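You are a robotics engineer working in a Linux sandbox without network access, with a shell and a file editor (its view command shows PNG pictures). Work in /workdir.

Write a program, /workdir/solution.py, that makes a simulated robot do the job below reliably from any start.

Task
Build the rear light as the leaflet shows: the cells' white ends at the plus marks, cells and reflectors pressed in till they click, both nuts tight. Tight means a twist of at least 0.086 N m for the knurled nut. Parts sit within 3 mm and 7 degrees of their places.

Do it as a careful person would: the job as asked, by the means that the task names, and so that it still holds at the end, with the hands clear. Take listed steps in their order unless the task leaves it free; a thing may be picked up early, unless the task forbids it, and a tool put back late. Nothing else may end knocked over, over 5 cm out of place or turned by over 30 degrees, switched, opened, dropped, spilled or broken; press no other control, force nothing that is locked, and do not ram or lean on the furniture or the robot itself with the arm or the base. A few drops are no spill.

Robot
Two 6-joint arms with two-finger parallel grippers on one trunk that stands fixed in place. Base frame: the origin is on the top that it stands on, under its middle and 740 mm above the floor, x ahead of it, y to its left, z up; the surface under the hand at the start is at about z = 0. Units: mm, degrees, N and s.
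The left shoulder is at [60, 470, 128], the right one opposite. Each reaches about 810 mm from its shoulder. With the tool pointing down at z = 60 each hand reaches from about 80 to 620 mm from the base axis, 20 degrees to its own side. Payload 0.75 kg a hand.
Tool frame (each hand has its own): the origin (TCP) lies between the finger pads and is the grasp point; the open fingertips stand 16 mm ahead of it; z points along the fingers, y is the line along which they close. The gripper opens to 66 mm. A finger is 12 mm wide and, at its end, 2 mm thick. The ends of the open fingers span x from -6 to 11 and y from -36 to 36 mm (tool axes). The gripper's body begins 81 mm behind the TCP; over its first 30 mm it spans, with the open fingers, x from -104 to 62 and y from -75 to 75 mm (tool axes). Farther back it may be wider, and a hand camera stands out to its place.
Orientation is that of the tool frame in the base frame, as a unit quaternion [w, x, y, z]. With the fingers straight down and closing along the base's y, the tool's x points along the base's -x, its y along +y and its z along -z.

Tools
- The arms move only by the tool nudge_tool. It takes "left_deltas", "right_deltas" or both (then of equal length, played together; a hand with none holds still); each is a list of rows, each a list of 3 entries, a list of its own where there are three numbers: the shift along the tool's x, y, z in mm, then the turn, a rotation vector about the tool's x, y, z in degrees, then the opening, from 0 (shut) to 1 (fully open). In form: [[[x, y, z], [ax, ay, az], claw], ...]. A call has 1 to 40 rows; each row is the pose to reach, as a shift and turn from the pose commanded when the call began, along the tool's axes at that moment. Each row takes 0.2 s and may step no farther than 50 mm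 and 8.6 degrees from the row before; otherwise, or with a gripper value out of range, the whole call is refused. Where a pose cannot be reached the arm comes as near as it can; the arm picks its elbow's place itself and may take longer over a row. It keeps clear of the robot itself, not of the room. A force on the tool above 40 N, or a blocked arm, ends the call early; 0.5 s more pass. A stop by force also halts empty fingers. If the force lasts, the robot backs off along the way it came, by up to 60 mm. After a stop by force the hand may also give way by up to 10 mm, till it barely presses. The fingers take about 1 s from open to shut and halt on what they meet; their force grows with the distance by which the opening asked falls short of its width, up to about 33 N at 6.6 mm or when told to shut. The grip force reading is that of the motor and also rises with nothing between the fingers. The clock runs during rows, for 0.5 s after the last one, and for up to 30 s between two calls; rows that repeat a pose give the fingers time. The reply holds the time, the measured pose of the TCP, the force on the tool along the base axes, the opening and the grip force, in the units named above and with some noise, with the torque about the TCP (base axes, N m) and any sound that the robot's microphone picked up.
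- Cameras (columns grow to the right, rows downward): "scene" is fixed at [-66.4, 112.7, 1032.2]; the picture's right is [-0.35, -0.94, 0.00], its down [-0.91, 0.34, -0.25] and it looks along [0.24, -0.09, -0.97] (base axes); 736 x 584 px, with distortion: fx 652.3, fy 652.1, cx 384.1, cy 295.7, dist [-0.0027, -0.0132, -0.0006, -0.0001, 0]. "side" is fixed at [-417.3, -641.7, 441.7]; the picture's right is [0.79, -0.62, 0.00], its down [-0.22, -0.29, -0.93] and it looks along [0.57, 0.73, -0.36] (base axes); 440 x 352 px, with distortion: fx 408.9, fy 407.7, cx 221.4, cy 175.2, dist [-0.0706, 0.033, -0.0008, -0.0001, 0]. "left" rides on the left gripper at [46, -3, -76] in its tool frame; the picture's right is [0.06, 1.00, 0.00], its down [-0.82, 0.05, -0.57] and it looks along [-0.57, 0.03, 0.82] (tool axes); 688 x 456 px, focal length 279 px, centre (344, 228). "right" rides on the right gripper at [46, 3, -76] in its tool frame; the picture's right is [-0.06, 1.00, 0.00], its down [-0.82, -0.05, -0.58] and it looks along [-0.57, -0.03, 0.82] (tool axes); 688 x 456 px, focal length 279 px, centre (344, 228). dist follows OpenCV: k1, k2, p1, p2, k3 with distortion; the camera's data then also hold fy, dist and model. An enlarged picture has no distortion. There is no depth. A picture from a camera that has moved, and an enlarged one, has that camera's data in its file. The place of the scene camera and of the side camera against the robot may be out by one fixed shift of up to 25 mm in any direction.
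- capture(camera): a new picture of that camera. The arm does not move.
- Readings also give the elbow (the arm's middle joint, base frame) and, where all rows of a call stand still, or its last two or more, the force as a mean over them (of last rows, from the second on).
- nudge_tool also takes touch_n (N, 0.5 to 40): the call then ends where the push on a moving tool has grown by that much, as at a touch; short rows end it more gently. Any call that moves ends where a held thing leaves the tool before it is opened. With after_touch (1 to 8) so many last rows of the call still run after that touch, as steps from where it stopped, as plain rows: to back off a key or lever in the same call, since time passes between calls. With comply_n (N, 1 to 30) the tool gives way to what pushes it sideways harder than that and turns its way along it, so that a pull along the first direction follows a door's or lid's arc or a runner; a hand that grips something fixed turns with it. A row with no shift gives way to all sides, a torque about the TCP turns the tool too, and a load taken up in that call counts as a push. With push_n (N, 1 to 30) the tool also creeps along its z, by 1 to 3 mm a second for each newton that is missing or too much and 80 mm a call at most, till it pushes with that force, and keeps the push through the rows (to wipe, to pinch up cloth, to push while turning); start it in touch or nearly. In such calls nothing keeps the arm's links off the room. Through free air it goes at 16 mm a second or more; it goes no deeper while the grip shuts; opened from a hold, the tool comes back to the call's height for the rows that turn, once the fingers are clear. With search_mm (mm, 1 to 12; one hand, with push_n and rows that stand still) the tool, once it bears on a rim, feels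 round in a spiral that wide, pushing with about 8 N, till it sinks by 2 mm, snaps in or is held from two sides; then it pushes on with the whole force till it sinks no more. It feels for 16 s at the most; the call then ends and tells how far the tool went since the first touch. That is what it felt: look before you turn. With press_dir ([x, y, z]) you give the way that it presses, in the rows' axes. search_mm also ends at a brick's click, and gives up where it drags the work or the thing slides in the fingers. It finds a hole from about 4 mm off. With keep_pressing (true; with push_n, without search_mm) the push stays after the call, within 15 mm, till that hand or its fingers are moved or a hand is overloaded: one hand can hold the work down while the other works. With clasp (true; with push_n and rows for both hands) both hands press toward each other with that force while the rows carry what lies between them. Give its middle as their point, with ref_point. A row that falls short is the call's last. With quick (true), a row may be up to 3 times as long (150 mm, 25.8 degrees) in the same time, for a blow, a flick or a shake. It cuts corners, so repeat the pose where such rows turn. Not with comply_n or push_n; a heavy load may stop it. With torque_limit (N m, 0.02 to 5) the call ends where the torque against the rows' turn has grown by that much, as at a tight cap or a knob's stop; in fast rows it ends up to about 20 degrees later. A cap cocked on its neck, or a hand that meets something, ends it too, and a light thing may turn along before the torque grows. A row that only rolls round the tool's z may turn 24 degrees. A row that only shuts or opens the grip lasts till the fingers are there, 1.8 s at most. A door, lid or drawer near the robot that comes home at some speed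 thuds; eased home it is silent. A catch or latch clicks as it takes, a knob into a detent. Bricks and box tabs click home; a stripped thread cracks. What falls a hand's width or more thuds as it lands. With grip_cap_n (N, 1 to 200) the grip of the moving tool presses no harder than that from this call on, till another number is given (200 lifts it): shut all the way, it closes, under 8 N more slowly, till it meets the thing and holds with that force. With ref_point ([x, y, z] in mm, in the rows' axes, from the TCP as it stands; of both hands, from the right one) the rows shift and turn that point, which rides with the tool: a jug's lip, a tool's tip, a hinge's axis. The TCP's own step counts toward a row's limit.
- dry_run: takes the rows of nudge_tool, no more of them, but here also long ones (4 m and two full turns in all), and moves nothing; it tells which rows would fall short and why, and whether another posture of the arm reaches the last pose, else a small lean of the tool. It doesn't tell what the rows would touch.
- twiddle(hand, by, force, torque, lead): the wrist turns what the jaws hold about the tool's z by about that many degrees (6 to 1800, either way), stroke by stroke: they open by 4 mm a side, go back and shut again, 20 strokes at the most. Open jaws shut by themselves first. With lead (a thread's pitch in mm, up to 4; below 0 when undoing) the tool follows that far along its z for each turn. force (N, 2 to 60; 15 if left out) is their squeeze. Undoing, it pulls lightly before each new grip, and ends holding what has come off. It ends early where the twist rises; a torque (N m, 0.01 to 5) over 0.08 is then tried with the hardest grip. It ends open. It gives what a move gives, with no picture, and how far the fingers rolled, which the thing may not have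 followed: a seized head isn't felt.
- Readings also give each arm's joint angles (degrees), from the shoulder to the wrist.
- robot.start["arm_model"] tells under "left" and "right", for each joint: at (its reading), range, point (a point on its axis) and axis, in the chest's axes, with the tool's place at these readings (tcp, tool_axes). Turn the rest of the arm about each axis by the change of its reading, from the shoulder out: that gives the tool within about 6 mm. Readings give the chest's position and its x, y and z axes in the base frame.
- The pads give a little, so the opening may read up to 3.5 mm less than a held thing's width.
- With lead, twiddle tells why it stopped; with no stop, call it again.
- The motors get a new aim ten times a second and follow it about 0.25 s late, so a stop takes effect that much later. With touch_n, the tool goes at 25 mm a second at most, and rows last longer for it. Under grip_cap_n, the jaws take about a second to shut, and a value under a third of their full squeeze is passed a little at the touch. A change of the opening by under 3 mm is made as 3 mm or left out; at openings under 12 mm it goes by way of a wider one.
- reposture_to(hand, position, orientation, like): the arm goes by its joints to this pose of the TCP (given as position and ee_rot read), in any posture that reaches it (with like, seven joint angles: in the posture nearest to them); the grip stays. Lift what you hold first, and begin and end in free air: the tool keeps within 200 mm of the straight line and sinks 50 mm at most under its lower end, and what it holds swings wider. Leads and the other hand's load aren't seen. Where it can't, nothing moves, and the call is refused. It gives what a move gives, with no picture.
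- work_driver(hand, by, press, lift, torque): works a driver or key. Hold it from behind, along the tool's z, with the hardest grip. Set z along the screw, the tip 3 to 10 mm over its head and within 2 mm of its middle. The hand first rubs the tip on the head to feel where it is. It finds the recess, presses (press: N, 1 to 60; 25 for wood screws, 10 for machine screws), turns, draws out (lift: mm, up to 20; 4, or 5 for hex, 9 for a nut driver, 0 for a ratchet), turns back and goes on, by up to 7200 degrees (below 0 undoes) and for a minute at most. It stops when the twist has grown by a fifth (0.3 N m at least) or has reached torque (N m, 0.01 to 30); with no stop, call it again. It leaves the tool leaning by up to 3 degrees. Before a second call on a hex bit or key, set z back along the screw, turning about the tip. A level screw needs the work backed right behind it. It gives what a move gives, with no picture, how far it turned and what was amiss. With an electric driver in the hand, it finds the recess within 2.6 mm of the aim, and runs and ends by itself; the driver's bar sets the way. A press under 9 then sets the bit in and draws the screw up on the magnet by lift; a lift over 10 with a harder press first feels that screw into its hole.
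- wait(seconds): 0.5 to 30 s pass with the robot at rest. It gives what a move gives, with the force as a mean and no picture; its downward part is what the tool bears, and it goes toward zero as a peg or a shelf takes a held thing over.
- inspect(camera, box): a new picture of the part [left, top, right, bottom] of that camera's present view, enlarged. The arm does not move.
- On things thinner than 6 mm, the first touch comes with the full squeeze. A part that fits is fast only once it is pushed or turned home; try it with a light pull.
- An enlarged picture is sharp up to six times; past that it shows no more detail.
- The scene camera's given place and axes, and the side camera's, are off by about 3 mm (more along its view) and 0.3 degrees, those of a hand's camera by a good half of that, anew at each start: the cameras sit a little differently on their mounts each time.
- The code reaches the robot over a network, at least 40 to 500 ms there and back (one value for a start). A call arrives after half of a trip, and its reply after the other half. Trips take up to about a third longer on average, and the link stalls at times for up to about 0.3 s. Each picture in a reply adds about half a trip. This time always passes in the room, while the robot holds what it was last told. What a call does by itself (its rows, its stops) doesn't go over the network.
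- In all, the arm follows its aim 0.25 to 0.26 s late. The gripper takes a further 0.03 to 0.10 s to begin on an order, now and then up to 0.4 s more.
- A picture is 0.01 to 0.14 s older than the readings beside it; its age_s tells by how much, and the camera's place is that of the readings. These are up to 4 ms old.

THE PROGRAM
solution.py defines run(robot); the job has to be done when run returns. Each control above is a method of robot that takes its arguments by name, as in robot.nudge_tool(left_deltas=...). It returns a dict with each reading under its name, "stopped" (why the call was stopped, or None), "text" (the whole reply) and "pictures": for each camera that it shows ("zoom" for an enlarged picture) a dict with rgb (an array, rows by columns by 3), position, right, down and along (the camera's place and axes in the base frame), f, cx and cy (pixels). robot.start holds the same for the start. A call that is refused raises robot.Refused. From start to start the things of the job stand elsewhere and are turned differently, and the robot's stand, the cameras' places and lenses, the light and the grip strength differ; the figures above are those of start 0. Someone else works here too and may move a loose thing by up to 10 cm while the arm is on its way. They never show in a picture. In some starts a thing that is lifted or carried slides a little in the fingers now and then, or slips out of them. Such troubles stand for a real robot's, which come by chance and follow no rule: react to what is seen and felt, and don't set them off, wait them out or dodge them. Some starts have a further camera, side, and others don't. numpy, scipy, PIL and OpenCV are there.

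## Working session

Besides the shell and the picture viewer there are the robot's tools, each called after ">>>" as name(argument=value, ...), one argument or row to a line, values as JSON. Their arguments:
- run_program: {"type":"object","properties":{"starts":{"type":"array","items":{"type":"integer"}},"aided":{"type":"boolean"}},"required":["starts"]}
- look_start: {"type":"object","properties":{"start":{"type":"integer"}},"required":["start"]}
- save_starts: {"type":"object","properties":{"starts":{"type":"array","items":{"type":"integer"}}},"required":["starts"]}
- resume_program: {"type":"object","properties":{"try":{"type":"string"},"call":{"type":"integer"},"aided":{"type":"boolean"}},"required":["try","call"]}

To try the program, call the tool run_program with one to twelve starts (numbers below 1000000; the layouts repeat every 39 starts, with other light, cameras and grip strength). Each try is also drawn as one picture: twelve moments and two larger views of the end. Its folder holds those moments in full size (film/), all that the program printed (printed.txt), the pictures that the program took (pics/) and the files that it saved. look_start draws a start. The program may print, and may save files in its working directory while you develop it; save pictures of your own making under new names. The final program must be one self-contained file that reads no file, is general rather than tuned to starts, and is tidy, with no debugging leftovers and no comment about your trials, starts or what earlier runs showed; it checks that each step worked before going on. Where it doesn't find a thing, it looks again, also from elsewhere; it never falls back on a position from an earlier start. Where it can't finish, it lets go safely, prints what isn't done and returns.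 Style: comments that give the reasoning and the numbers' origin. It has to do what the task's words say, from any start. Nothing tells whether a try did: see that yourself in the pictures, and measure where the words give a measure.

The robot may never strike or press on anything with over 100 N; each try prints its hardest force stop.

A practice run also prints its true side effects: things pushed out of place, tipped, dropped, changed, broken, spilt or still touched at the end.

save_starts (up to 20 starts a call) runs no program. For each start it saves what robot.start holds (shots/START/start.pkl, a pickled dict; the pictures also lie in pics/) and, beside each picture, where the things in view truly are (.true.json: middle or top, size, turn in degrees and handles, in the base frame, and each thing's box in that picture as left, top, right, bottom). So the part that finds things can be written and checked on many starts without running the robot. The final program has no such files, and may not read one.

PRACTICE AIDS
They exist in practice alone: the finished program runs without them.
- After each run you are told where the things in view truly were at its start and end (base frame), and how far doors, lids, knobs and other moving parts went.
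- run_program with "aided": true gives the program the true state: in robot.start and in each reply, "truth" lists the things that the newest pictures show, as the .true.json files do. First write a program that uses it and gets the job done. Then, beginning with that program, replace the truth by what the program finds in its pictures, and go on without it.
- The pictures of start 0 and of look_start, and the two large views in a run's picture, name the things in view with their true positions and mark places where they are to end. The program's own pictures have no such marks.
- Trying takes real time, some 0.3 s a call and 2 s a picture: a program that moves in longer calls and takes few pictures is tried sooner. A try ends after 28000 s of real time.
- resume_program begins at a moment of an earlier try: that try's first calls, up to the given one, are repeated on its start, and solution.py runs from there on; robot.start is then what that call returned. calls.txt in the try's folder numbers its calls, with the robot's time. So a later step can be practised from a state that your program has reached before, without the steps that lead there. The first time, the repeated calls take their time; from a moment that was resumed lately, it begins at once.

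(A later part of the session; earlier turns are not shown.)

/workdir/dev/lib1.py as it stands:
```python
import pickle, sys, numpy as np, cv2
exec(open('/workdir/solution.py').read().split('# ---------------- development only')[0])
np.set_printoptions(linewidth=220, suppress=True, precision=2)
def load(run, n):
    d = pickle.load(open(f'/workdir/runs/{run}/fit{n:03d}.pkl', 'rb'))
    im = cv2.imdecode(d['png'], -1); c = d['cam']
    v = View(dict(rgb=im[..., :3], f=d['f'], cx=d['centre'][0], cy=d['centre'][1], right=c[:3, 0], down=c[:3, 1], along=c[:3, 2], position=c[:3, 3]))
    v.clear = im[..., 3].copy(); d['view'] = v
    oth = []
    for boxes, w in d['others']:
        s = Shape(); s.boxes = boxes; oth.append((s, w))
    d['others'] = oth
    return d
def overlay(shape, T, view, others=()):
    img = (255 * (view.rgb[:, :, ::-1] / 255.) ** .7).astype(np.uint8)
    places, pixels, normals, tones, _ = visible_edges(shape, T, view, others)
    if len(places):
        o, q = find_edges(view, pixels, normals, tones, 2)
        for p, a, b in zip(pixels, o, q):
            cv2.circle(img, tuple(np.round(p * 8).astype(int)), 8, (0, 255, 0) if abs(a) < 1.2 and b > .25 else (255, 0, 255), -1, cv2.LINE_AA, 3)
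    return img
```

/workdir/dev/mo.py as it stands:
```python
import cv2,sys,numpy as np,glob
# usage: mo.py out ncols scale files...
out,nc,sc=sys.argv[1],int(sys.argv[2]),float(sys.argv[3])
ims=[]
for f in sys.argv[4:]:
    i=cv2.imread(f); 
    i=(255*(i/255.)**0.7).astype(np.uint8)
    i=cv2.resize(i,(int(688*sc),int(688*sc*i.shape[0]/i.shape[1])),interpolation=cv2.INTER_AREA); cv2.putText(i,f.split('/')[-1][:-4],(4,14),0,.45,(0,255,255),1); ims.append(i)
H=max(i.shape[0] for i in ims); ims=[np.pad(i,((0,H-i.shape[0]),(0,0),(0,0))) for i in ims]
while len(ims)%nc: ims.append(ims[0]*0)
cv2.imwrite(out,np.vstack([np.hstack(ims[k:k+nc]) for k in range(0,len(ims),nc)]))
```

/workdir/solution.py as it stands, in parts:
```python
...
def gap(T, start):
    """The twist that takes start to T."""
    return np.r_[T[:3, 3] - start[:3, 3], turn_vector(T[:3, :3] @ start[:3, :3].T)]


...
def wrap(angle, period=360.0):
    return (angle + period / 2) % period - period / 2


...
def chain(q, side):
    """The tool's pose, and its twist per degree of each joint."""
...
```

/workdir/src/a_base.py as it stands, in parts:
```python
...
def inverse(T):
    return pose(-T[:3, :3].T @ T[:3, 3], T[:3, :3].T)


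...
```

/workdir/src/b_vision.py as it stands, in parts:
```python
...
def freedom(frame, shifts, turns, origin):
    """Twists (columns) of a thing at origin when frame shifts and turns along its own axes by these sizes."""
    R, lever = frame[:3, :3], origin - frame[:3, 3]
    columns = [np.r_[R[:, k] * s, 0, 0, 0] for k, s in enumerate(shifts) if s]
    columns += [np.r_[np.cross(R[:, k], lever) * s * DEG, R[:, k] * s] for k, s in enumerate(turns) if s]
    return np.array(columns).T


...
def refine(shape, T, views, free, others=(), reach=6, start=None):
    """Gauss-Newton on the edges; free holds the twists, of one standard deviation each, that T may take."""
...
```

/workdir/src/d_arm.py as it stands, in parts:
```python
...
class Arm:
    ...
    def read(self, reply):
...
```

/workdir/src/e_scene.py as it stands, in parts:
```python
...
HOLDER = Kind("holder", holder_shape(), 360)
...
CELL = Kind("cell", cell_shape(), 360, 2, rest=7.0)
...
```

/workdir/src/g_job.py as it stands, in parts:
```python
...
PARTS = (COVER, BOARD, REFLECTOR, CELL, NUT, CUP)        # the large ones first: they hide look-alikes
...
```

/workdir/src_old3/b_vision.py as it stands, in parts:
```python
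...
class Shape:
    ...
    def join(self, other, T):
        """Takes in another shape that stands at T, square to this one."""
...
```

View /tmp/m.png

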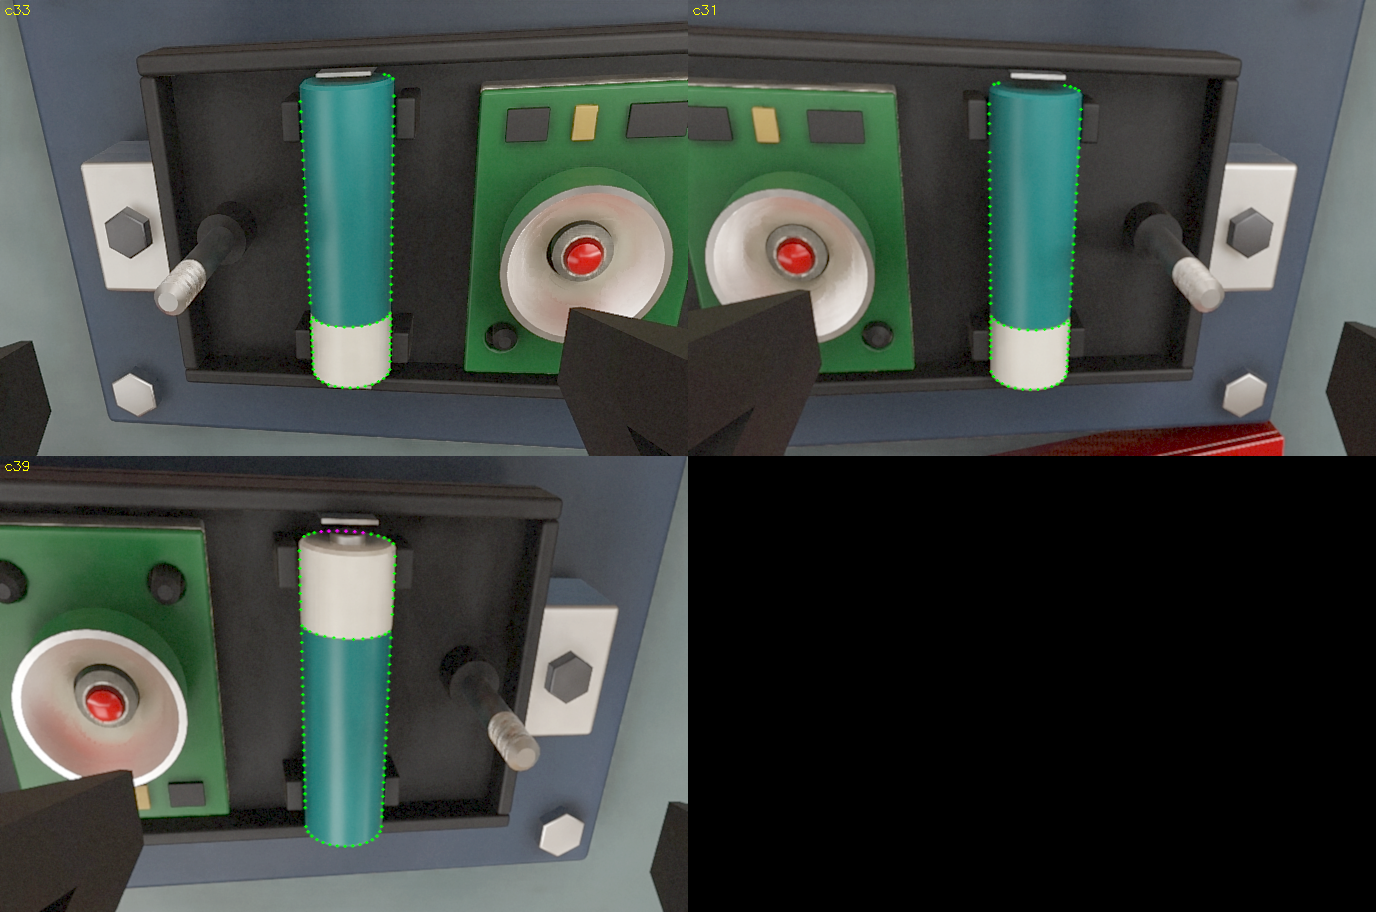

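```bash
cd /workdir && cat > dev/sc1.py <<'EOF'
exec(open('/workdir/dev/lib1.py').read())
import glob, os
K = {k.name.split()[-1]: k for k in PARTS}
for run in sys.argv[1:]:
    ns = sorted(int(f[-7:-4]) for f in glob.glob(f'/workdir/runs/{run}/fit*.pkl'))
    prev = None
    for n in ns:
        d = load(run, n)
        if d['who'] == 'check_place' and prev is not None and prev['name'] == 'holder':
            H = prev; Hp = H['pose']
            Hp = refine(HOLDER.shape, Hp, [H['view']], freedom(Hp, (1,1,1),(.2,.2,.2), Hp[:3,3]), H['others']).pose
            k = K[d['name']]; T = d['pose']
            for _ in range(2):
                f = refine(k.near, T, [d['view']], freedom(T, (4,4,6), (1.5*(k is not CELL),1.5,2*(k.period>0)), T[:3,3]), d['others']); T = f.pose
            g = inverse(Hp) @ T
            print(run, n, d['name'], 'run', (inverse(Hp) @ d['pose'])[:3, 3], 'free', g[:3, 3], 'share %.2f' % f.share, 'cam', inverse(Hp)[:3, 3], 'holder dz %.2f' % (inverse(Hp) @ H['pose'])[2, 3])
        prev = d
EOF
python3 dev/sc1.py 027_start5 027_start17 027_start8 | sort -k3,3 -s; R=runs/027_start5; python3 dev/mo.py /tmp/m.png 2 1.0 $R/fit114.jpg $R/fit111.jpg $R/fit088.jpg $R/fit112.jpg
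```

```text
027_start5 14 board run [ 0.51 -0.51 30.19] free [ 0.56 -0.5  30.07] share 0.93 cam [-45.64   1.76 170.1 ] holder dz -0.00
027_start17 14 board run [ 0.59  0.13 30.49] free [ 0.62  0.14 30.44] share 0.87 cam [-43.7   -2.21 171.53] holder dz 0.00
027_start8 14 board run [ 0.74 -0.19 30.62] free [ 0.74 -0.19 30.62] share 0.85 cam [-47.64  -0.04 169.93] holder dz 0.03
027_start5 33 cell run [  0.06 -37.76  40.28] free [  0.06 -37.76  40.26] share 0.92 cam [-42.53 -17.66 167.85] holder dz -0.02
027_start5 47 cell run [ 0.35 37.71 44.34] free [ 0.2  37.66 44.63] share 0.85 cam [-45.56  17.8  167.13] holder dz 0.02
027_start17 31 cell run [ 0.52 37.77 42.05] free [ 0.44 37.74 42.23] share 0.95 cam [-41.71  17.53 170.5 ] holder dz 0.02
027_start17 39 cell run [  0.1  -37.77  41.9 ] free [  0.12 -37.76  41.94] share 0.94 cam [ 49.38 -18.69 167.16] holder dz 0.02
027_start8 32 cell run [  0.36 -37.82  45.69] free [  0.37 -37.82  45.73] share 0.99 cam [ 42.01 -17.24 170.53] holder dz 0.02
027_start8 40 cell run [-0.15 37.66 43.51] free [-0.19 37.68 43.36] share 0.80 cam [ 48.62  23.14 173.18] holder dz 0.02
027_start8 42 cell run [-0.27 38.18 42.56] free [-0.28 38.37 43.54] share 0.92 cam [-22.56  75.45 171.49] holder dz 0.02
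027_start5 58 cover run [-0.27 -0.59 37.11] free [-0.27 -0.61 37.12] share 0.83 cam [ -1.34 -41.55 174.32] holder dz -0.15
027_start17 53 cover run [-0.24  0.36 37.14] free [-0.24  0.38 37.12] share 0.87 cam [ -5.01 -42.28 171.59] holder dz -0.15
027_start5 25 cup run [ 0.19 -1.28 39.88] free [ 0.17 -1.3  39.91] share 1.00 cam [-43.48  -0.4  171.75] holder dz 0.00
027_start17 22 cup run [ 0.98 -0.17 40.26] free [ 0.97 -0.18 40.29] share 1.00 cam [-40.93  -3.7  171.85] holder dz 0.01
027_start8 22 cup run [ 1.16 -0.62 39.78] free [ 1.18 -0.63 39.83] share 0.94 cam [-16.79  -4.73 182.4 ] holder dz -0.03
027_start5 66 nut run [  0.07 -61.03  61.76] free [ -0.23 -60.99  62.34] share 0.96 cam [-43.73 -59.5  174.23] holder dz -0.00
027_start5 68 nut run [  0.2  -61.12  59.27] free [  0.22 -61.48  58.57] share 1.00 cam [  0.74 -15.19 175.66] holder dz 0.02
027_start5 70 nut run [  0.14 -61.13  58.28] free [ -0.27 -60.19  55.82] share 1.00 cam [ 26.75 -98.1  171.35] holder dz 0.03
027_start5 72 nut run [ -0.12 -61.32  57.15] free [ -0.29 -61.4   56.85] share 1.00 cam [ 41.48 -43.83 173.39] holder dz 0.01
027_start5 80 nut run [ 0.6  61.15 59.42] free [ 0.57 61.15 60.02] share 0.89 cam [ -9.84  57.88 182.35] holder dz 0.04
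027_start5 82 nut run [-0.21 60.92 58.79] free [-0.29 60.98 58.52] share 1.00 cam [ 37.62  37.9  173.15] holder dz -0.02
027_start5 84 nut run [ 0.18 61.3  57.71] free [ 0.37 61.25 57.14] share 0.99 cam [-38.    80.3  172.09] holder dz -0.03
027_start5 86 nut run [ 0.15 61.2  57.11] free [ 0.24 61.33 56.76] share 1.00 cam [ -2.06  18.77 172.31] holder dz -0.02
027_start17 64 nut run [ -0.63 -60.39  61.57] free [ -0.53 -60.5   61.89] share 0.99 cam [ 27.07 -91.56 175.29] holder dz -0.04
027_start17 66 nut run [  0.21 -61.02  59.82] free [  0.29 -61.34  59.13] share 1.00 cam [ -2.69 -18.28 178.69] holder dz -0.09
027_start17 68 nut run [  0.13 -61.09  58.04] free [  0.13 -60.61  57.28] share 0.99 cam [ 21.72 -98.16 175.01] holder dz 0.04
027_start17 70 nut run [  0.08 -61.14  57.44] free [  0.04 -61.2   57.37] share 0.99 cam [ 38.66 -43.78 173.9 ] holder dz -0.00
027_start17 78 nut run [ 0.97 61.45 59.7 ] free [-0.24 61.6  63.1 ] share 0.99 cam [-40.38  62.67 173.58] holder dz 0.21
027_start17 80 nut run [ 0.15 60.88 59.86] free [ 0.08 60.87 59.84] share 1.00 cam [ -7.01 102.14 175.8 ] holder dz 0.06
027_start17 82 nut run [ 0.05 60.78 58.32] free [-0.39 61.73 56.11] share 1.00 cam [ 25.    25.86 177.08] holder dz 0.17
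027_start17 84 nut run [ 0.15 60.9  58.06] free [ 0.   60.86 57.93] share 0.99 cam [ 36.08  83.71 173.08] holder dz -0.02
027_start5 101 reflector run [  0.13 -31.3   56.07] free [  0.16 -31.32  56.04] share 0.98 cam [ -0.52 -74.87 169.43] holder dz -0.19
027_start5 114 reflector run [ 0.13 33.05 56.03] free [ 0.14 33.07 55.99] share 0.94 cam [ -2.   -13.23 167.65] holder dz 0.07
027_start17 97 reflector run [ 0.09 33.76 55.75] free [ 0.09 33.77 55.73] share 0.94 cam [ -2.1   -9.78 170.52] holder dz -0.10
027_start17 106 reflector run [ -0.59 -34.15  55.53] free [ -0.57 -34.28  55.55] share 0.98 cam [ -2.92 -77.61 171.62] holder dz -0.13
027_start17 108 reflector run [ -0.09 -34.76  55.69] free [ -0.08 -34.78  55.7 ] share 1.00 cam [-21.03 -70.68 171.21] holder dz -0.16
027_start17 110 reflector run [  0.15 -34.5   56.47] free [  0.14 -34.51  56.49] share 1.00 cam [-20.68 -70.94 171.92] holder dz -0.25
027_start17 112 reflector run [  0.01 -34.77  55.81] free [  0.01 -34.77  55.8 ] share 0.98 cam [-19.83 -70.64 170.1 ] holder dz -0.21
027_start17 123 reflector run [ -0.34 -31.24  55.84] free [ -0.34 -31.22  55.81] share 0.94 cam [ -2.48 -75.34 172.5 ] holder dz -0.10
```

View /tmp/m.png

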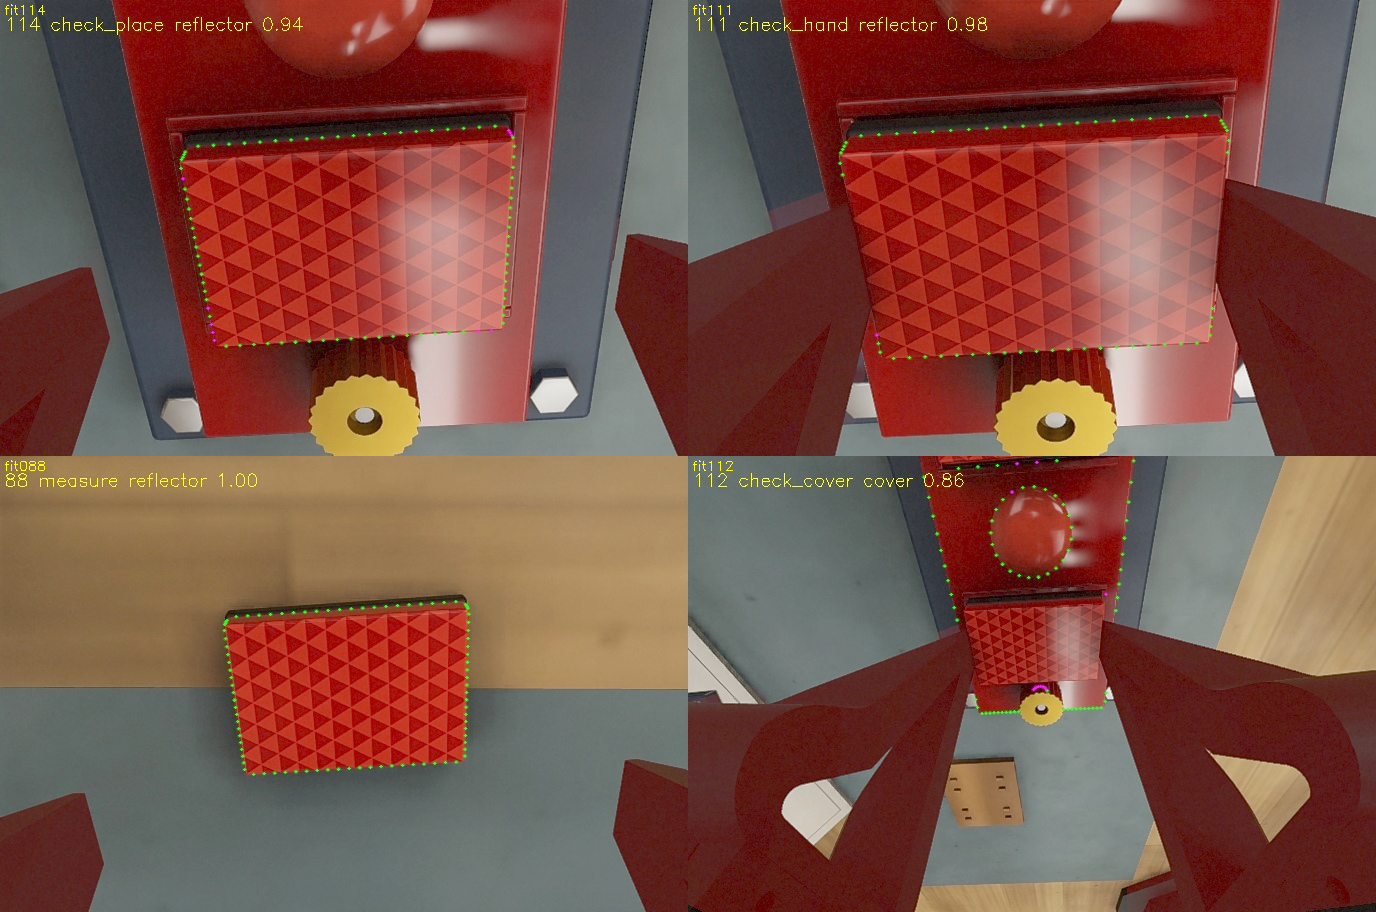

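```bash
cd /workdir && grep -n -A22 "put_in right reflector\[260. -77.\] | call 692" runs/027_start17/printed.txt | cut -c1-170; grep -n -A32 "put_in right cover\[262. -38.\] | call 342" runs/027_start5/printed.txt | cut -c1-170;  grep -n -A30 "put_in right knurled nut\[ 261. -105.\] | call 319" runs/027_start17/printed.txt | cut -c1-170
```

```text
338:== put_in right reflector[260. -77.] | call 692 t 1128.7 real 742
339-   [101] check_hand reflector share 0.95 n 59 strain 0.2 moved [-0.06 -0.02  0.14 -0.13 -0.13  0.01]
340-   [102] sight_holder holder share 0.80 n 66 strain 0.9 moved [-0.32 -0.15 -0.1   0.04 -0.05  0.  ]
341-   come_down True calls 5 miss [0.42 0.3  0.22]
342-   [103] check_hand reflector share 0.95 n 59 strain 0.4 moved [-0.05 -0.01  0.3  -0.65  0.23  0.04]
343-   [104] check_cover cover share 0.88 n 134 strain 0.7 moved [ 0.04  0.25 -0.08  0.04 -0.01  0.04]
344-      lower d 5.4 push 0: part [ -0.35 -33.56  57.8 ] tilt [ 0.1  -1.11] yaw -0.5 F [-0.8 -1.1  8.2] open 42.9
345-      lower d 2.5 push 0: part [ -0.35 -33.46  57.81] tilt [ 0.09 -1.12] yaw -0.5 F [-0.47 -1.18  9.17] open 42.9
346-      lower d 0.0 push 3: part [ -0.37 -33.46  57.71] tilt [ 0.07 -1.1 ] yaw -0.4 F [-0.9 -1.7  6.5] open 42.9
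347-      lower d 0.0 push 6: part [ -0.43 -33.57  57.36] tilt [-0.21 -0.89] yaw -0.1 F [-0.8 -3.1  9.3] open 42.9
348-== make_fast reflector[260. -77.] | call 711 t 1151.3 real 760
349-== inspect_seat reflector[260. -77.] | call 711 t 1151.3 real 760
350-   [105] sight_holder holder share 0.76 n 97 strain 0.9 moved [-0.01 -0.22 -0.29  0.04 -0.03  0.01]
351-   [106] check_place reflector share 0.94 n 83 strain 3.1 moved [-0.01 -2.01  0.43  3.78  0.15 -0.32]
352-   seat [ -0.65 -34.49  55.71   0.18   3.7   -0.15] offset [ 1.4  -1.09  3.81] ([259.0, -76.0, 63.0], 90.0, 4)
353-== press_home reflector[260. -77.] | call 714 t 1152.7 real 762
354-   come_down True calls 7 miss [0.33 0.58 0.29]
355-      lower d 6.0 push 0: tips [  1.17 -31.89  68.34] tilt [-0.14  0.  ] yaw 62.6 F [ 0.9  2.  14.6] open 0.0
356-      lower d 0.0 push 3: tips [  1.17 -31.9   68.38] tilt [-0.14 -0.01] yaw 62.6 F [-0.2 -0.5  8.7] open 0.0
357-      lower d 0.0 push 6: tips [  1.17 -31.9   68.38] tilt [-0.14 -0.01] yaw 62.6 F [ 2.6  2.9 13.4] open 0.0
358-      lower d 0.0 push 9: tips [  1.19 -31.86  68.36] tilt [-0.16 -0.06] yaw 62.6 F [ 0.   0.2 15.6] open 0.0
359-      lower d 0.0 push 12: tips [  1.18 -31.88  68.36] tilt [-0.18 -0.08] yaw 62.6 F [ 1.8  4.  19.9] open 0.0
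360-      lower d 0.0 push 15: tips [  1.15 -31.86  68.27] tilt [-0.1  -0.11] yaw 62.5 F [ 1.6  1.6 22.2] open 0.0
152:== put_in right cover[262. -38.] | call 342 t 395.8 real 268
153-   [51] check_hand cover share 0.88 n 145 strain 0.2 moved [-0.09  0.01  0.09 -0.   -0.14 -0.02]
154-   [52] sight_holder holder share 0.00 n 0 strain 0.0 moved [0. 0. 0. 0. 0. 0.]
155-   come_down True calls 28 miss [0.5  1.1  0.17]
156-   [53] check_hand cover share 0.85 n 140 strain 0.0 moved [ 0.01 -0.01  0.01  0.01 -0.02 -0.01]
157-      lower d 6.0 push 0: part [-1.12  0.66 62.9 ] tilt [-0.09 -0.03] yaw -179.7 F [1.1 2.5 4.5] open 56.8
158-      lower d 6.0 push 0: part [-0.98  0.42 55.52] tilt [-0.1  -0.03] yaw -179.7 F [1.5 2.3 4.1] open 56.8
159-      lower d 6.0 push 0: part [-1.06  0.16 48.33] tilt [-0.15 -0.06] yaw 180.0 F [2.3 3.9 4.6] open 56.8
160-      lower d 6.0 push 0: part [-1.06  0.64 44.82] tilt [-0.24 -0.29] yaw 179.9 F [ 1.2  3.2 10.4] open 56.8
161-      lower d 6.0 push 0: part [-0.48  1.43 44.07] tilt [-0.39 -0.6 ] yaw 179.9 F [ 1.5  2.  10.7] open 56.8
162-      lower d 0.0 push 3: part [-0.56  1.32 43.67] tilt [-0.37 -0.63] yaw 179.9 F [-0.3 -0.2  5.6] open 56.8
163-      lower d 0.0 push 6: part [-0.99  0.79 43.7 ] tilt [-0.28 -0.44] yaw 179.9 F [ 0.6 -1.1  9.3] open 56.8
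164-the cover does not go in; trying again
165-== recover  | call 383 t 439.5 real 300
166-== step  | call 386 t 444.4 real 303
167-== put_in right cover[262. -38.] | call 386 t 444.4 real 303
168-   [54] check_hand cover share 0.82 n 135 strain 0.6 moved [ 0.    0.36 -0.01 -2.14  0.07  0.03]
169-   [55] sight_holder holder share 0.00 n 0 strain 0.0 moved [0. 0. 0. 0. 0. 0.]
170-   come_down True calls 27 miss [0.61 1.5  0.06]
171-   [56] check_hand cover share 0.89 n 146 strain 0.1 moved [-0.   -0.02 -0.03  0.02 -0.05 -0.05]
172-      lower d 6.0 push 0: part [-0.81 -0.24 63.52] tilt [-0.05  0.02] yaw -180.0 F [0.6 2.6 4.1] open 56.8
173-      lower d 6.0 push 0: part [-0.57  0.25 58.32] tilt [-0.06 -0.  ] yaw -180.0 F [1.3 3.  4.6] open 56.8
174-      lower d 6.0 push 0: part [-0.65  0.39 52.56] tilt [-0.03  0.04] yaw 180.0 F [1.4 2.6 3.5] open 56.8
175-      lower d 6.0 push 0: part [-0.59  0.31 46.16] tilt [-0.07 -0.06] yaw 180.0 F [1.  3.  4.3] open 56.8
176-      lower d 6.0 push 0: part [-0.43  0.43 40.95] tilt [-0.14 -0.19] yaw 179.8 F [1.3 4.4 4.8] open 56.8
177-      lower d 4.6 push 0: part [-0.19  0.37 38.24] tilt [-0.19 -0.28] yaw 179.7 F [2.8 7.  8.5] open 56.8
178-      lower d 1.8 push 0: part [-0.2   0.34 38.14] tilt [-0.2 -0.3] yaw 179.7 F [2.65 6.19 7.57] open 56.8
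179-      lower d 0.0 push 3: part [-0.38  0.45 37.75] tilt [-0.19 -0.31] yaw 179.7 F [ 0.2 -1.7  4.6] open 56.8
180-      lower d 0.0 push 6: part [-0.38  0.45 37.65] tilt [-0.19 -0.31] yaw 179.7 F [ 0.7  0.9 13. ] open 56.8
181-== make_fast cover[262. -38.] | call 430 t 489.5 real 336
182-== inspect_seat cover[262. -38.] | call 430 t 489.5 real 336
183-   [57] sight_holder holder share 0.47 n 71 strain 0.7 moved [-0.28 -0.04 -0.15  0.01 -0.05 -0.01]
184-   [58] check_place cover share 0.83 n 146 strain 1.0 moved [ 0.02 -1.07 -0.06 -0.06 -0.19  0.35]
162:== put_in right knurled nut[ 261. -105.] | call 319 t 473.4 real 310
163-   [57] check_hand nut share 1.00 n 60 strain 0.4 moved [ 0.    0.15 -0.39 -1.13  0.14  0.1 ]
164-   [58] sight_holder holder share 0.82 n 90 strain 0.9 moved [-0.38  0.1  -0.26 -0.02 -0.03 -0.01]
165-   come_down False calls 25 miss [0.29 4.15 0.5 ]
166-   [59] check_hand nut share 1.00 n 60 strain 0.1 moved [ 0.03  0.01 -0.03 -0.17  0.07  0.05]
167-      lower d 6.0 push 0: part [  0.04 -61.02  69.42] tilt [-0.34 -0.95] yaw 60.0 F [3.4 5.6 1.6] open 16.8
168-      lower d 6.0 push 0: part [  0.39 -60.59  68.02] tilt [-0.47 -1.18] yaw 60.0 F [1.9 3.9 3.5] open 16.8
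169-      lower d 0.0 push 3: part [ -0.3  -61.88  68.04] tilt [-0.29 -0.83] yaw 60.1 F [ 0.7  0.1 -0.9] open 16.8
170-      lower d 0.0 push 6: part [ -0.33 -62.05  67.95] tilt [-0.2  -0.84] yaw 60.0 F [1.2 0.6 1.6] open 16.8
171-the knurled nut does not go in; trying again
172-== recover  | call 354 t 515.9 real 340
173-== step  | call 357 t 520.6 real 343
174-== put_in right knurled nut[ 261. -105.] | call 357 t 520.6 real 343
175-   [60] check_hand nut share 1.00 n 61 strain 0.2 moved [ 0.01 -0.06  0.2   0.27  0.03  0.02]
176-   [61] sight_holder holder share 0.79 n 113 strain 0.5 moved [-0.07 -0.12  0.01  0.03 -0.06 -0.  ]
177-   come_down True calls 12 miss [ 0.58 -0.01  0.22]
178-   [62] check_hand nut share 1.00 n 61 strain 0.1 moved [ 0.01  0.04 -0.05 -0.16  0.04  0.03]
179-      lower d 6.0 push 0: part [  0.04 -60.49  61.97] tilt [ 0.28 -0.18] yaw 135.1 F [1.2 2.  5. ] open 16.8
180-      lower d 6.0 push 0: part [ -0.09 -60.31  60.32] tilt [ 0.1  -0.45] yaw 135.1 F [-0.3 -1.4 11.6] open 16.8
181-      lower d 0.0 push 3: part [ -0.1  -60.31  60.23] tilt [ 0.11 -0.45] yaw 135.1 F [-0.9 -4.9  5. ] open 16.8
182-      lower d 0.0 push 6: part [ -0.08 -60.28  59.9 ] tilt [ 0.11 -0.45] yaw 135.1 F [ 1.   2.6 11.5] open 16.8
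183-== make_fast knurled nut[ 261. -105.] | call 380 t 549.4 real 363
184-== inspect_seat knurled nut[ 261. -105.] | call 380 t 549.4 real 363
185-   [63] sight_holder holder share 0.75 n 104 strain 0.6 moved [-0.15 -0.18 -0.15  0.01 -0.05  0.01]
186-   [64] check_place nut share 0.99 n 93 strain 1.6 moved [ 0.04  1.57 -0.94  0.02  0.01  0.01]
187-   seat [ -0.63 -60.62  61.47   0.     0.03 135.  ] offset [0.73 4.47 0.03] ([260.0, -101.0, 67.0], 45.0, 0)
188-== tighten knurled nut[ 261. -105.] | call 383 t 550.9 real 365
189-== screw knurled nut[ 261. -105.] | call 383 t 550.9 real 365
190-   come_down True calls 2 miss [0.43 2.14 0.38]
191-      lower d 6.0 push 0: tips [ -1.65 -61.92  70.61] tilt [-0.09 -0.17] yaw -148.8 F [0.8 1.9 5. ] open 29.6
192-      lower d 4.1 push 0: tips [ -1.22 -61.8   65.18] tilt [-0.1  -0.17] yaw -148.8 F [0.7 1.  5.1] open 29.6
```

```bash
cd /workdir && cat > dev/kf3.py <<'EOF'
# tool position (uncalibrated) per call, relative to the last call of the range
import pickle, sys, numpy as np
exec(open('/workdir/solution.py').read().split('# ---------------- development only')[0])
log = pickle.load(open(f'/workdir/runs/{sys.argv[1]}/log.pkl', 'rb'))
a, b = int(sys.argv[2]), int(sys.argv[3])
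rows = [r for r in log if a <= r[0] <= b]
f = lambda v: ' '.join(f'{x:6.2f}' for x in v)
side = 1 if rows[-1][1] == 'left' else -1
end = chain(rows[-1][4], side)[0]
for call, name, ins, cmd, q, F, M, op in rows:
    print(call, int(ins), 'pos', f(gap(chain(q, side)[0], end)), '| cmd', f(gap(chain(cmd, side)[0], end)[:3]), '| dq', f(wrap(q - cmd)), '| F', f(F))
print('q', f(rows[-1][4]))
EOF
python3 dev/kf3.py 027_start8 156 214
```

```text
158 1 pos   0.00   2.90  -1.51   0.22   0.25  -0.02 | cmd   1.87   1.53   5.06 | dq   0.18   0.58   0.17  -0.18   0.17   0.05 | F   1.90  -3.20   3.50
159 1 pos  -0.69   2.09  -2.50   0.17  -0.07  -0.08 | cmd  -1.15  -0.68   3.22 | dq  -0.22   0.42   0.31   0.16   0.16  -0.11 | F  -3.10   7.70   0.50
160 1 pos  -2.02   1.95  -5.00   0.25  -0.15  -0.24 | cmd  -3.05  -1.35  -1.15 | dq  -0.04   0.18   0.31  -0.64   0.25   0.19 | F   0.90  -1.00   4.00
161 1 pos   1.39   1.96 -10.49  -0.11   0.28   0.17 | cmd   1.83  -0.30  -5.42 | dq   0.02   0.26   0.45  -0.25  -0.10  -0.13 | F   0.30  -1.10   4.50
162 1 pos   1.60   1.91 -12.11  -0.09   0.35   0.16 | cmd   1.85  -0.29  -7.11 | dq  -0.02   0.32   0.34  -0.19   0.01  -0.18 | F  -0.20  -1.00   5.30
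163 1 pos  -0.80   1.32  -3.01   0.64  -0.02  -0.33 | cmd  -1.43  -0.87   4.62 | dq  -0.10   0.74   0.10  -0.18   0.18  -0.08 | F   2.40  -3.80   2.00
164 1 pos  -1.00   0.82  -9.01   0.42   0.01  -0.21 | cmd  -1.29  -0.80  -4.68 | dq  -0.08   0.50  -0.12  -0.09   0.43   0.08 | F   1.00  -1.10   4.30
165 1 pos  -1.71   0.42  -2.10   0.33   0.25  -0.20 | cmd  -0.48  -0.23   7.38 | dq   0.14   1.14  -0.24  -0.18   0.36  -0.03 | F  -1.30   2.20  -0.70
166 1 pos  -1.81   1.13  -4.60   0.33   0.18  -0.32 | cmd  -0.44   0.07  11.86 | dq   0.13   1.97  -0.39  -0.18   0.50  -0.13 | F   6.20 -13.90  -0.90
167 1 pos  -1.81   1.12  -5.51   0.25   0.15  -0.19 | cmd   0.67   0.52  10.19 | dq   0.25   2.01  -0.62  -0.18   0.82  -0.07 | F   5.90 -11.90  -0.60
168 1 pos  -0.50   3.52 -13.00   0.13   0.02   0.24 | cmd   1.53   1.76  -2.96 | dq   0.18   0.87   0.36  -0.18  -0.10  -0.05 | F   1.10  -2.90   0.30
169 1 pos  -0.21   4.82 -13.40   0.39   0.25   0.36 | cmd   1.52   1.76  -2.24 | dq   0.05   0.93   0.44  -0.08   0.09  -0.07 | F  -2.50   6.00  -1.20
170 1 pos  -1.21   3.03  -0.01   0.29  -0.21  -0.25 | cmd  -1.70  -0.03   7.15 | dq  -0.13   0.56   0.32  -0.18   0.18  -0.00 | F   2.60  -3.20   3.70
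171 1 pos  -1.01   2.19  -0.71   0.19  -0.07  -0.15 | cmd   2.76  -3.81   8.29 | dq   0.24   0.26   1.05  -0.45   0.46   0.09 | F  -4.80  11.70  -0.80
172 1 pos  -1.19   0.53  -5.71  -0.26   0.33   0.18 | cmd   1.61  -1.22  -1.56 | dq   0.20   0.20   0.38  -0.03   0.18   0.13 | F   0.70  -1.50   4.50
173 1 pos   0.01   1.60 -11.12   0.36   0.18   0.09 | cmd   2.93   0.24  -5.22 | dq   0.17   0.52   0.18   0.14   0.29   0.21 | F  -0.40   2.00   2.50
174 1 pos   0.10   1.71 -11.61   0.41   0.19   0.11 | cmd   2.95   0.25  -6.34 | dq   0.16   0.49   0.08   0.12   0.45   0.24 | F  -0.20   0.20   3.90
175 1 pos  -0.82   1.30  -0.52   0.18  -0.12  -0.48 | cmd  -1.31  -1.04   5.62 | dq  -0.16   0.57   0.12  -0.01   0.28  -0.04 | F   1.70  -2.30   3.70
176 1 pos  -0.61   1.70  -9.30   0.06  -0.34  -0.64 | cmd  -1.13  -0.95  -6.17 | dq  -0.13   0.23   0.11  -0.16   0.43  -0.11 | F   0.20  -1.10   4.70
177 1 pos  -0.73   2.73  -2.91   0.24   0.06  -0.00 | cmd   1.78   0.44   5.86 | dq   0.17   0.56   0.64  -0.08  -0.17   0.01 | F   2.20  -4.20   2.90
178 1 pos  -0.32   1.83  -1.61   0.05  -0.03  -0.00 | cmd   2.87  -2.25   7.83 | dq   0.18   0.36   1.08  -0.13  -0.16   0.10 | F  -5.20  11.70  -0.80
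179 1 pos   1.18  -0.49  -6.91  -0.40  -0.34  -0.01 | cmd   3.03  -2.17  -2.85 | dq   0.19   0.26   0.24  -0.27   0.22   0.21 | F   1.10  -1.50   4.50
181 1 pos  -1.62   1.23  -0.70   0.36  -0.07  -0.35 | cmd  -1.24  -1.49   6.35 | dq  -0.06   0.43   0.53  -0.07  -0.08   0.02 | F   2.20  -4.20   3.60
182 1 pos  -1.09   0.98  -2.23   0.24  -0.02  -0.20 | cmd   1.70  -0.37   3.76 | dq   0.30   0.45   0.28  -0.27   0.14  -0.12 | F  -0.60   3.10   2.80
183 1 pos   0.18   0.63  -4.70   0.17   0.02   0.01 | cmd   2.07   0.20  -0.33 | dq   0.27   0.55  -0.21  -0.34   0.45  -0.12 | F  -0.90   0.90   3.40
184 1 pos  -0.42   2.23 -10.22   0.42   0.13   0.20 | cmd   1.48   1.27  -4.94 | dq   0.27   0.64  -0.21  -0.43   0.54   0.16 | F   1.70  -2.10   3.70
185 1 pos  -0.02   1.91 -11.30   0.28   0.04   0.26 | cmd   1.51   1.29  -7.03 | dq   0.26   0.56  -0.25  -0.47   0.49   0.22 | F   0.80   0.00   5.00
186 1 pos  -2.62   1.42  -3.21   0.21   0.48  -0.02 | cmd  -3.27  -1.04   4.96 | dq  -0.16   0.80   0.11  -0.06   0.24   0.08 | F   3.20  -4.50   1.80
187 1 pos  -0.01   2.81  -3.61   0.53  -0.07   0.06 | cmd   2.74   0.91   4.84 | dq   0.24   0.80   0.13  -0.21   0.42   0.04 | F   0.70  -0.20   1.80
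188 1 pos  -0.11   2.20  -5.11   0.16  -0.10   0.03 | cmd   1.59  -0.50   2.16 | dq   0.23   0.58   0.24  -0.60   0.37   0.08 | F   1.40  -4.30   3.60
189 1 pos  -1.01   1.51  -6.72  -0.03   0.44   0.31 | cmd   1.31  -1.02  -2.03 | dq   0.16   0.35   0.17  -0.19   0.58   0.12 | F  -0.70   1.50   3.50
190 1 pos  -0.13   0.05 -11.89  -0.26   0.36   0.40 | cmd   1.39  -0.98  -7.52 | dq   0.15   0.52  -0.14  -0.18   0.49   0.19 | F   0.80  -1.40   4.10
191 1 pos  -2.11  -0.18   0.11  -0.23  -0.02  -0.11 | cmd  -1.88  -2.27   4.37 | dq  -0.04   0.25   0.31  -0.11   0.08   0.13 | F   0.10  -1.50   3.70
192 1 pos  -0.20   1.99  -2.72   0.04   0.10  -0.24 | cmd   1.65   0.18   0.99 | dq   0.12   0.12   0.46  -0.06   0.01  -0.31 | F  -0.40  -1.00   4.20
193 1 pos  -0.12   2.41  -7.50   0.49   0.29  -0.21 | cmd  -1.75  -1.66  -2.56 | dq  -0.37   0.33   0.29   0.06   0.42  -0.36 | F  -1.70   6.50   0.90
194 1 pos  -1.40   0.76  -7.89   0.30  -0.03  -0.24 | cmd  -2.35  -2.45  -4.61 | dq  -0.22   0.35  -0.09  -0.10   0.80  -0.42 | F   0.30   0.40   4.30
195 1 pos  -1.41  -0.06 -12.49   0.28  -0.09  -0.21 | cmd  -2.28  -2.41  -9.05 | dq  -0.15   0.48  -0.28  -0.18   0.80  -0.29 | F   0.80  -0.90   3.30
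196 1 pos  -0.20   1.01  -1.61   0.04   0.23   0.18 | cmd   0.98  -0.53   2.80 | dq   0.03   0.48  -0.06   0.02   0.51  -0.29 | F  -0.40   2.80   2.40
197 1 pos  -0.81   2.34  -5.09   0.24   0.30   0.23 | cmd  -2.09  -1.03   1.39 | dq  -0.30   0.52   0.26   0.06   0.27  -0.24 | F   1.90  -4.20   3.60
198 1 pos  -1.33   1.65  -5.79   0.27   0.11   0.12 | cmd  -2.11  -1.62  -0.42 | dq  -0.23   0.41   0.23  -0.01   0.36  -0.04 | F  -1.40   3.50   2.50
199 1 pos  -1.31   0.90  -7.50   0.11   0.15  -0.04 | cmd   1.13  -0.89  -3.66 | dq   0.17   0.34   0.04  -0.09   0.59  -0.09 | F  -0.90  -0.50   4.40
200 1 pos  -1.00  -0.01 -12.22   0.06   0.09  -0.06 | cmd   1.21  -0.85  -8.44 | dq   0.21   0.49  -0.22  -0.14   0.64  -0.05 | F  -0.40  -0.80   4.30
201 1 pos   0.31   1.78  -3.33   0.21   0.08   0.15 | cmd   1.85  -0.07   3.48 | dq   0.07   0.55   0.28  -0.01   0.13  -0.08 | F  -4.30   7.40  -1.10
202 1 pos  -1.80   1.80  -3.82   0.54   0.29   0.10 | cmd  -2.06  -1.37   3.21 | dq  -0.14   0.65   0.11  -0.13   0.51   0.18 | F   1.80  -2.80   3.40
203 1 pos  -1.39   2.31  -6.11   0.48   0.19  -0.06 | cmd   1.02   0.68  -0.48 | dq   0.21   0.54   0.04  -0.18   0.48   0.18 | F   1.70  -3.80   4.40
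204 1 pos  -0.21   2.70  -8.02   0.50   0.26   0.05 | cmd   1.72  -0.03  -3.66 | dq   0.09   0.51  -0.21  -0.17   1.10   0.12 | F  -1.20   2.20   3.70
205 1 pos   0.36   2.16 -11.19   0.30   0.08  -0.03 | cmd   1.79  -0.00  -7.91 | dq   0.09   0.43  -0.26  -0.23   0.98   0.05 | F  -0.70  -1.70   4.80
206 1 pos  -0.89   2.22  -2.32   0.04  -0.11   0.04 | cmd  -0.76  -1.09   3.85 | dq  -0.10   0.34   0.50  -0.10   0.11   0.14 | F   1.60  -3.40   3.00
207 1 pos  -0.21   0.33 -10.10  -0.25  -0.32   0.18 | cmd  -0.60  -1.01  -6.20 | dq  -0.02   0.38   0.02  -0.24   0.15   0.42 | F   1.20  -1.90   4.50
209 1 pos  -0.59  -0.40   0.68  -0.11   0.09   0.09 | cmd   0.90  -1.12   4.88 | dq   0.12   0.45  -0.03  -0.03   0.29   0.14 | F  -0.30  -1.90   3.30
210 1 pos  -0.53   1.24  -2.70   0.12   0.10  -0.09 | cmd   0.54   0.73   0.89 | dq   0.05   0.43  -0.10   0.07   0.29  -0.12 | F  -0.20  -2.30   5.20
211 1 pos  -0.80   1.30  -6.52   0.35   0.26   0.21 | cmd  -1.29   0.39  -2.70 | dq  -0.15   0.58  -0.32   0.14   0.51  -0.33 | F   0.20   0.20   5.00
212 1 pos  -0.72   2.14 -11.59   0.40   0.24   0.35 | cmd  -1.20   0.43  -8.42 | dq  -0.16   0.41  -0.17   0.06   0.55  -0.17 | F  -0.10  -0.50   4.00
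213 1 pos  -0.31   2.61  -4.51   0.41   0.01   0.31 | cmd  -1.07   0.75   3.52 | dq  -0.15   0.72   0.25  -0.03  -0.13   0.08 | F   1.30  -3.20   3.30
214 1 pos   0.00   0.00   0.00   0.00   0.00   0.00 | cmd  -0.45  -3.45   9.76 | dq  -0.14   0.74   0.48  -0.18   0.03   0.02 | F  -4.90  12.60  -1.10
q  65.50  30.59  75.69   8.30  62.67 -113.90
```

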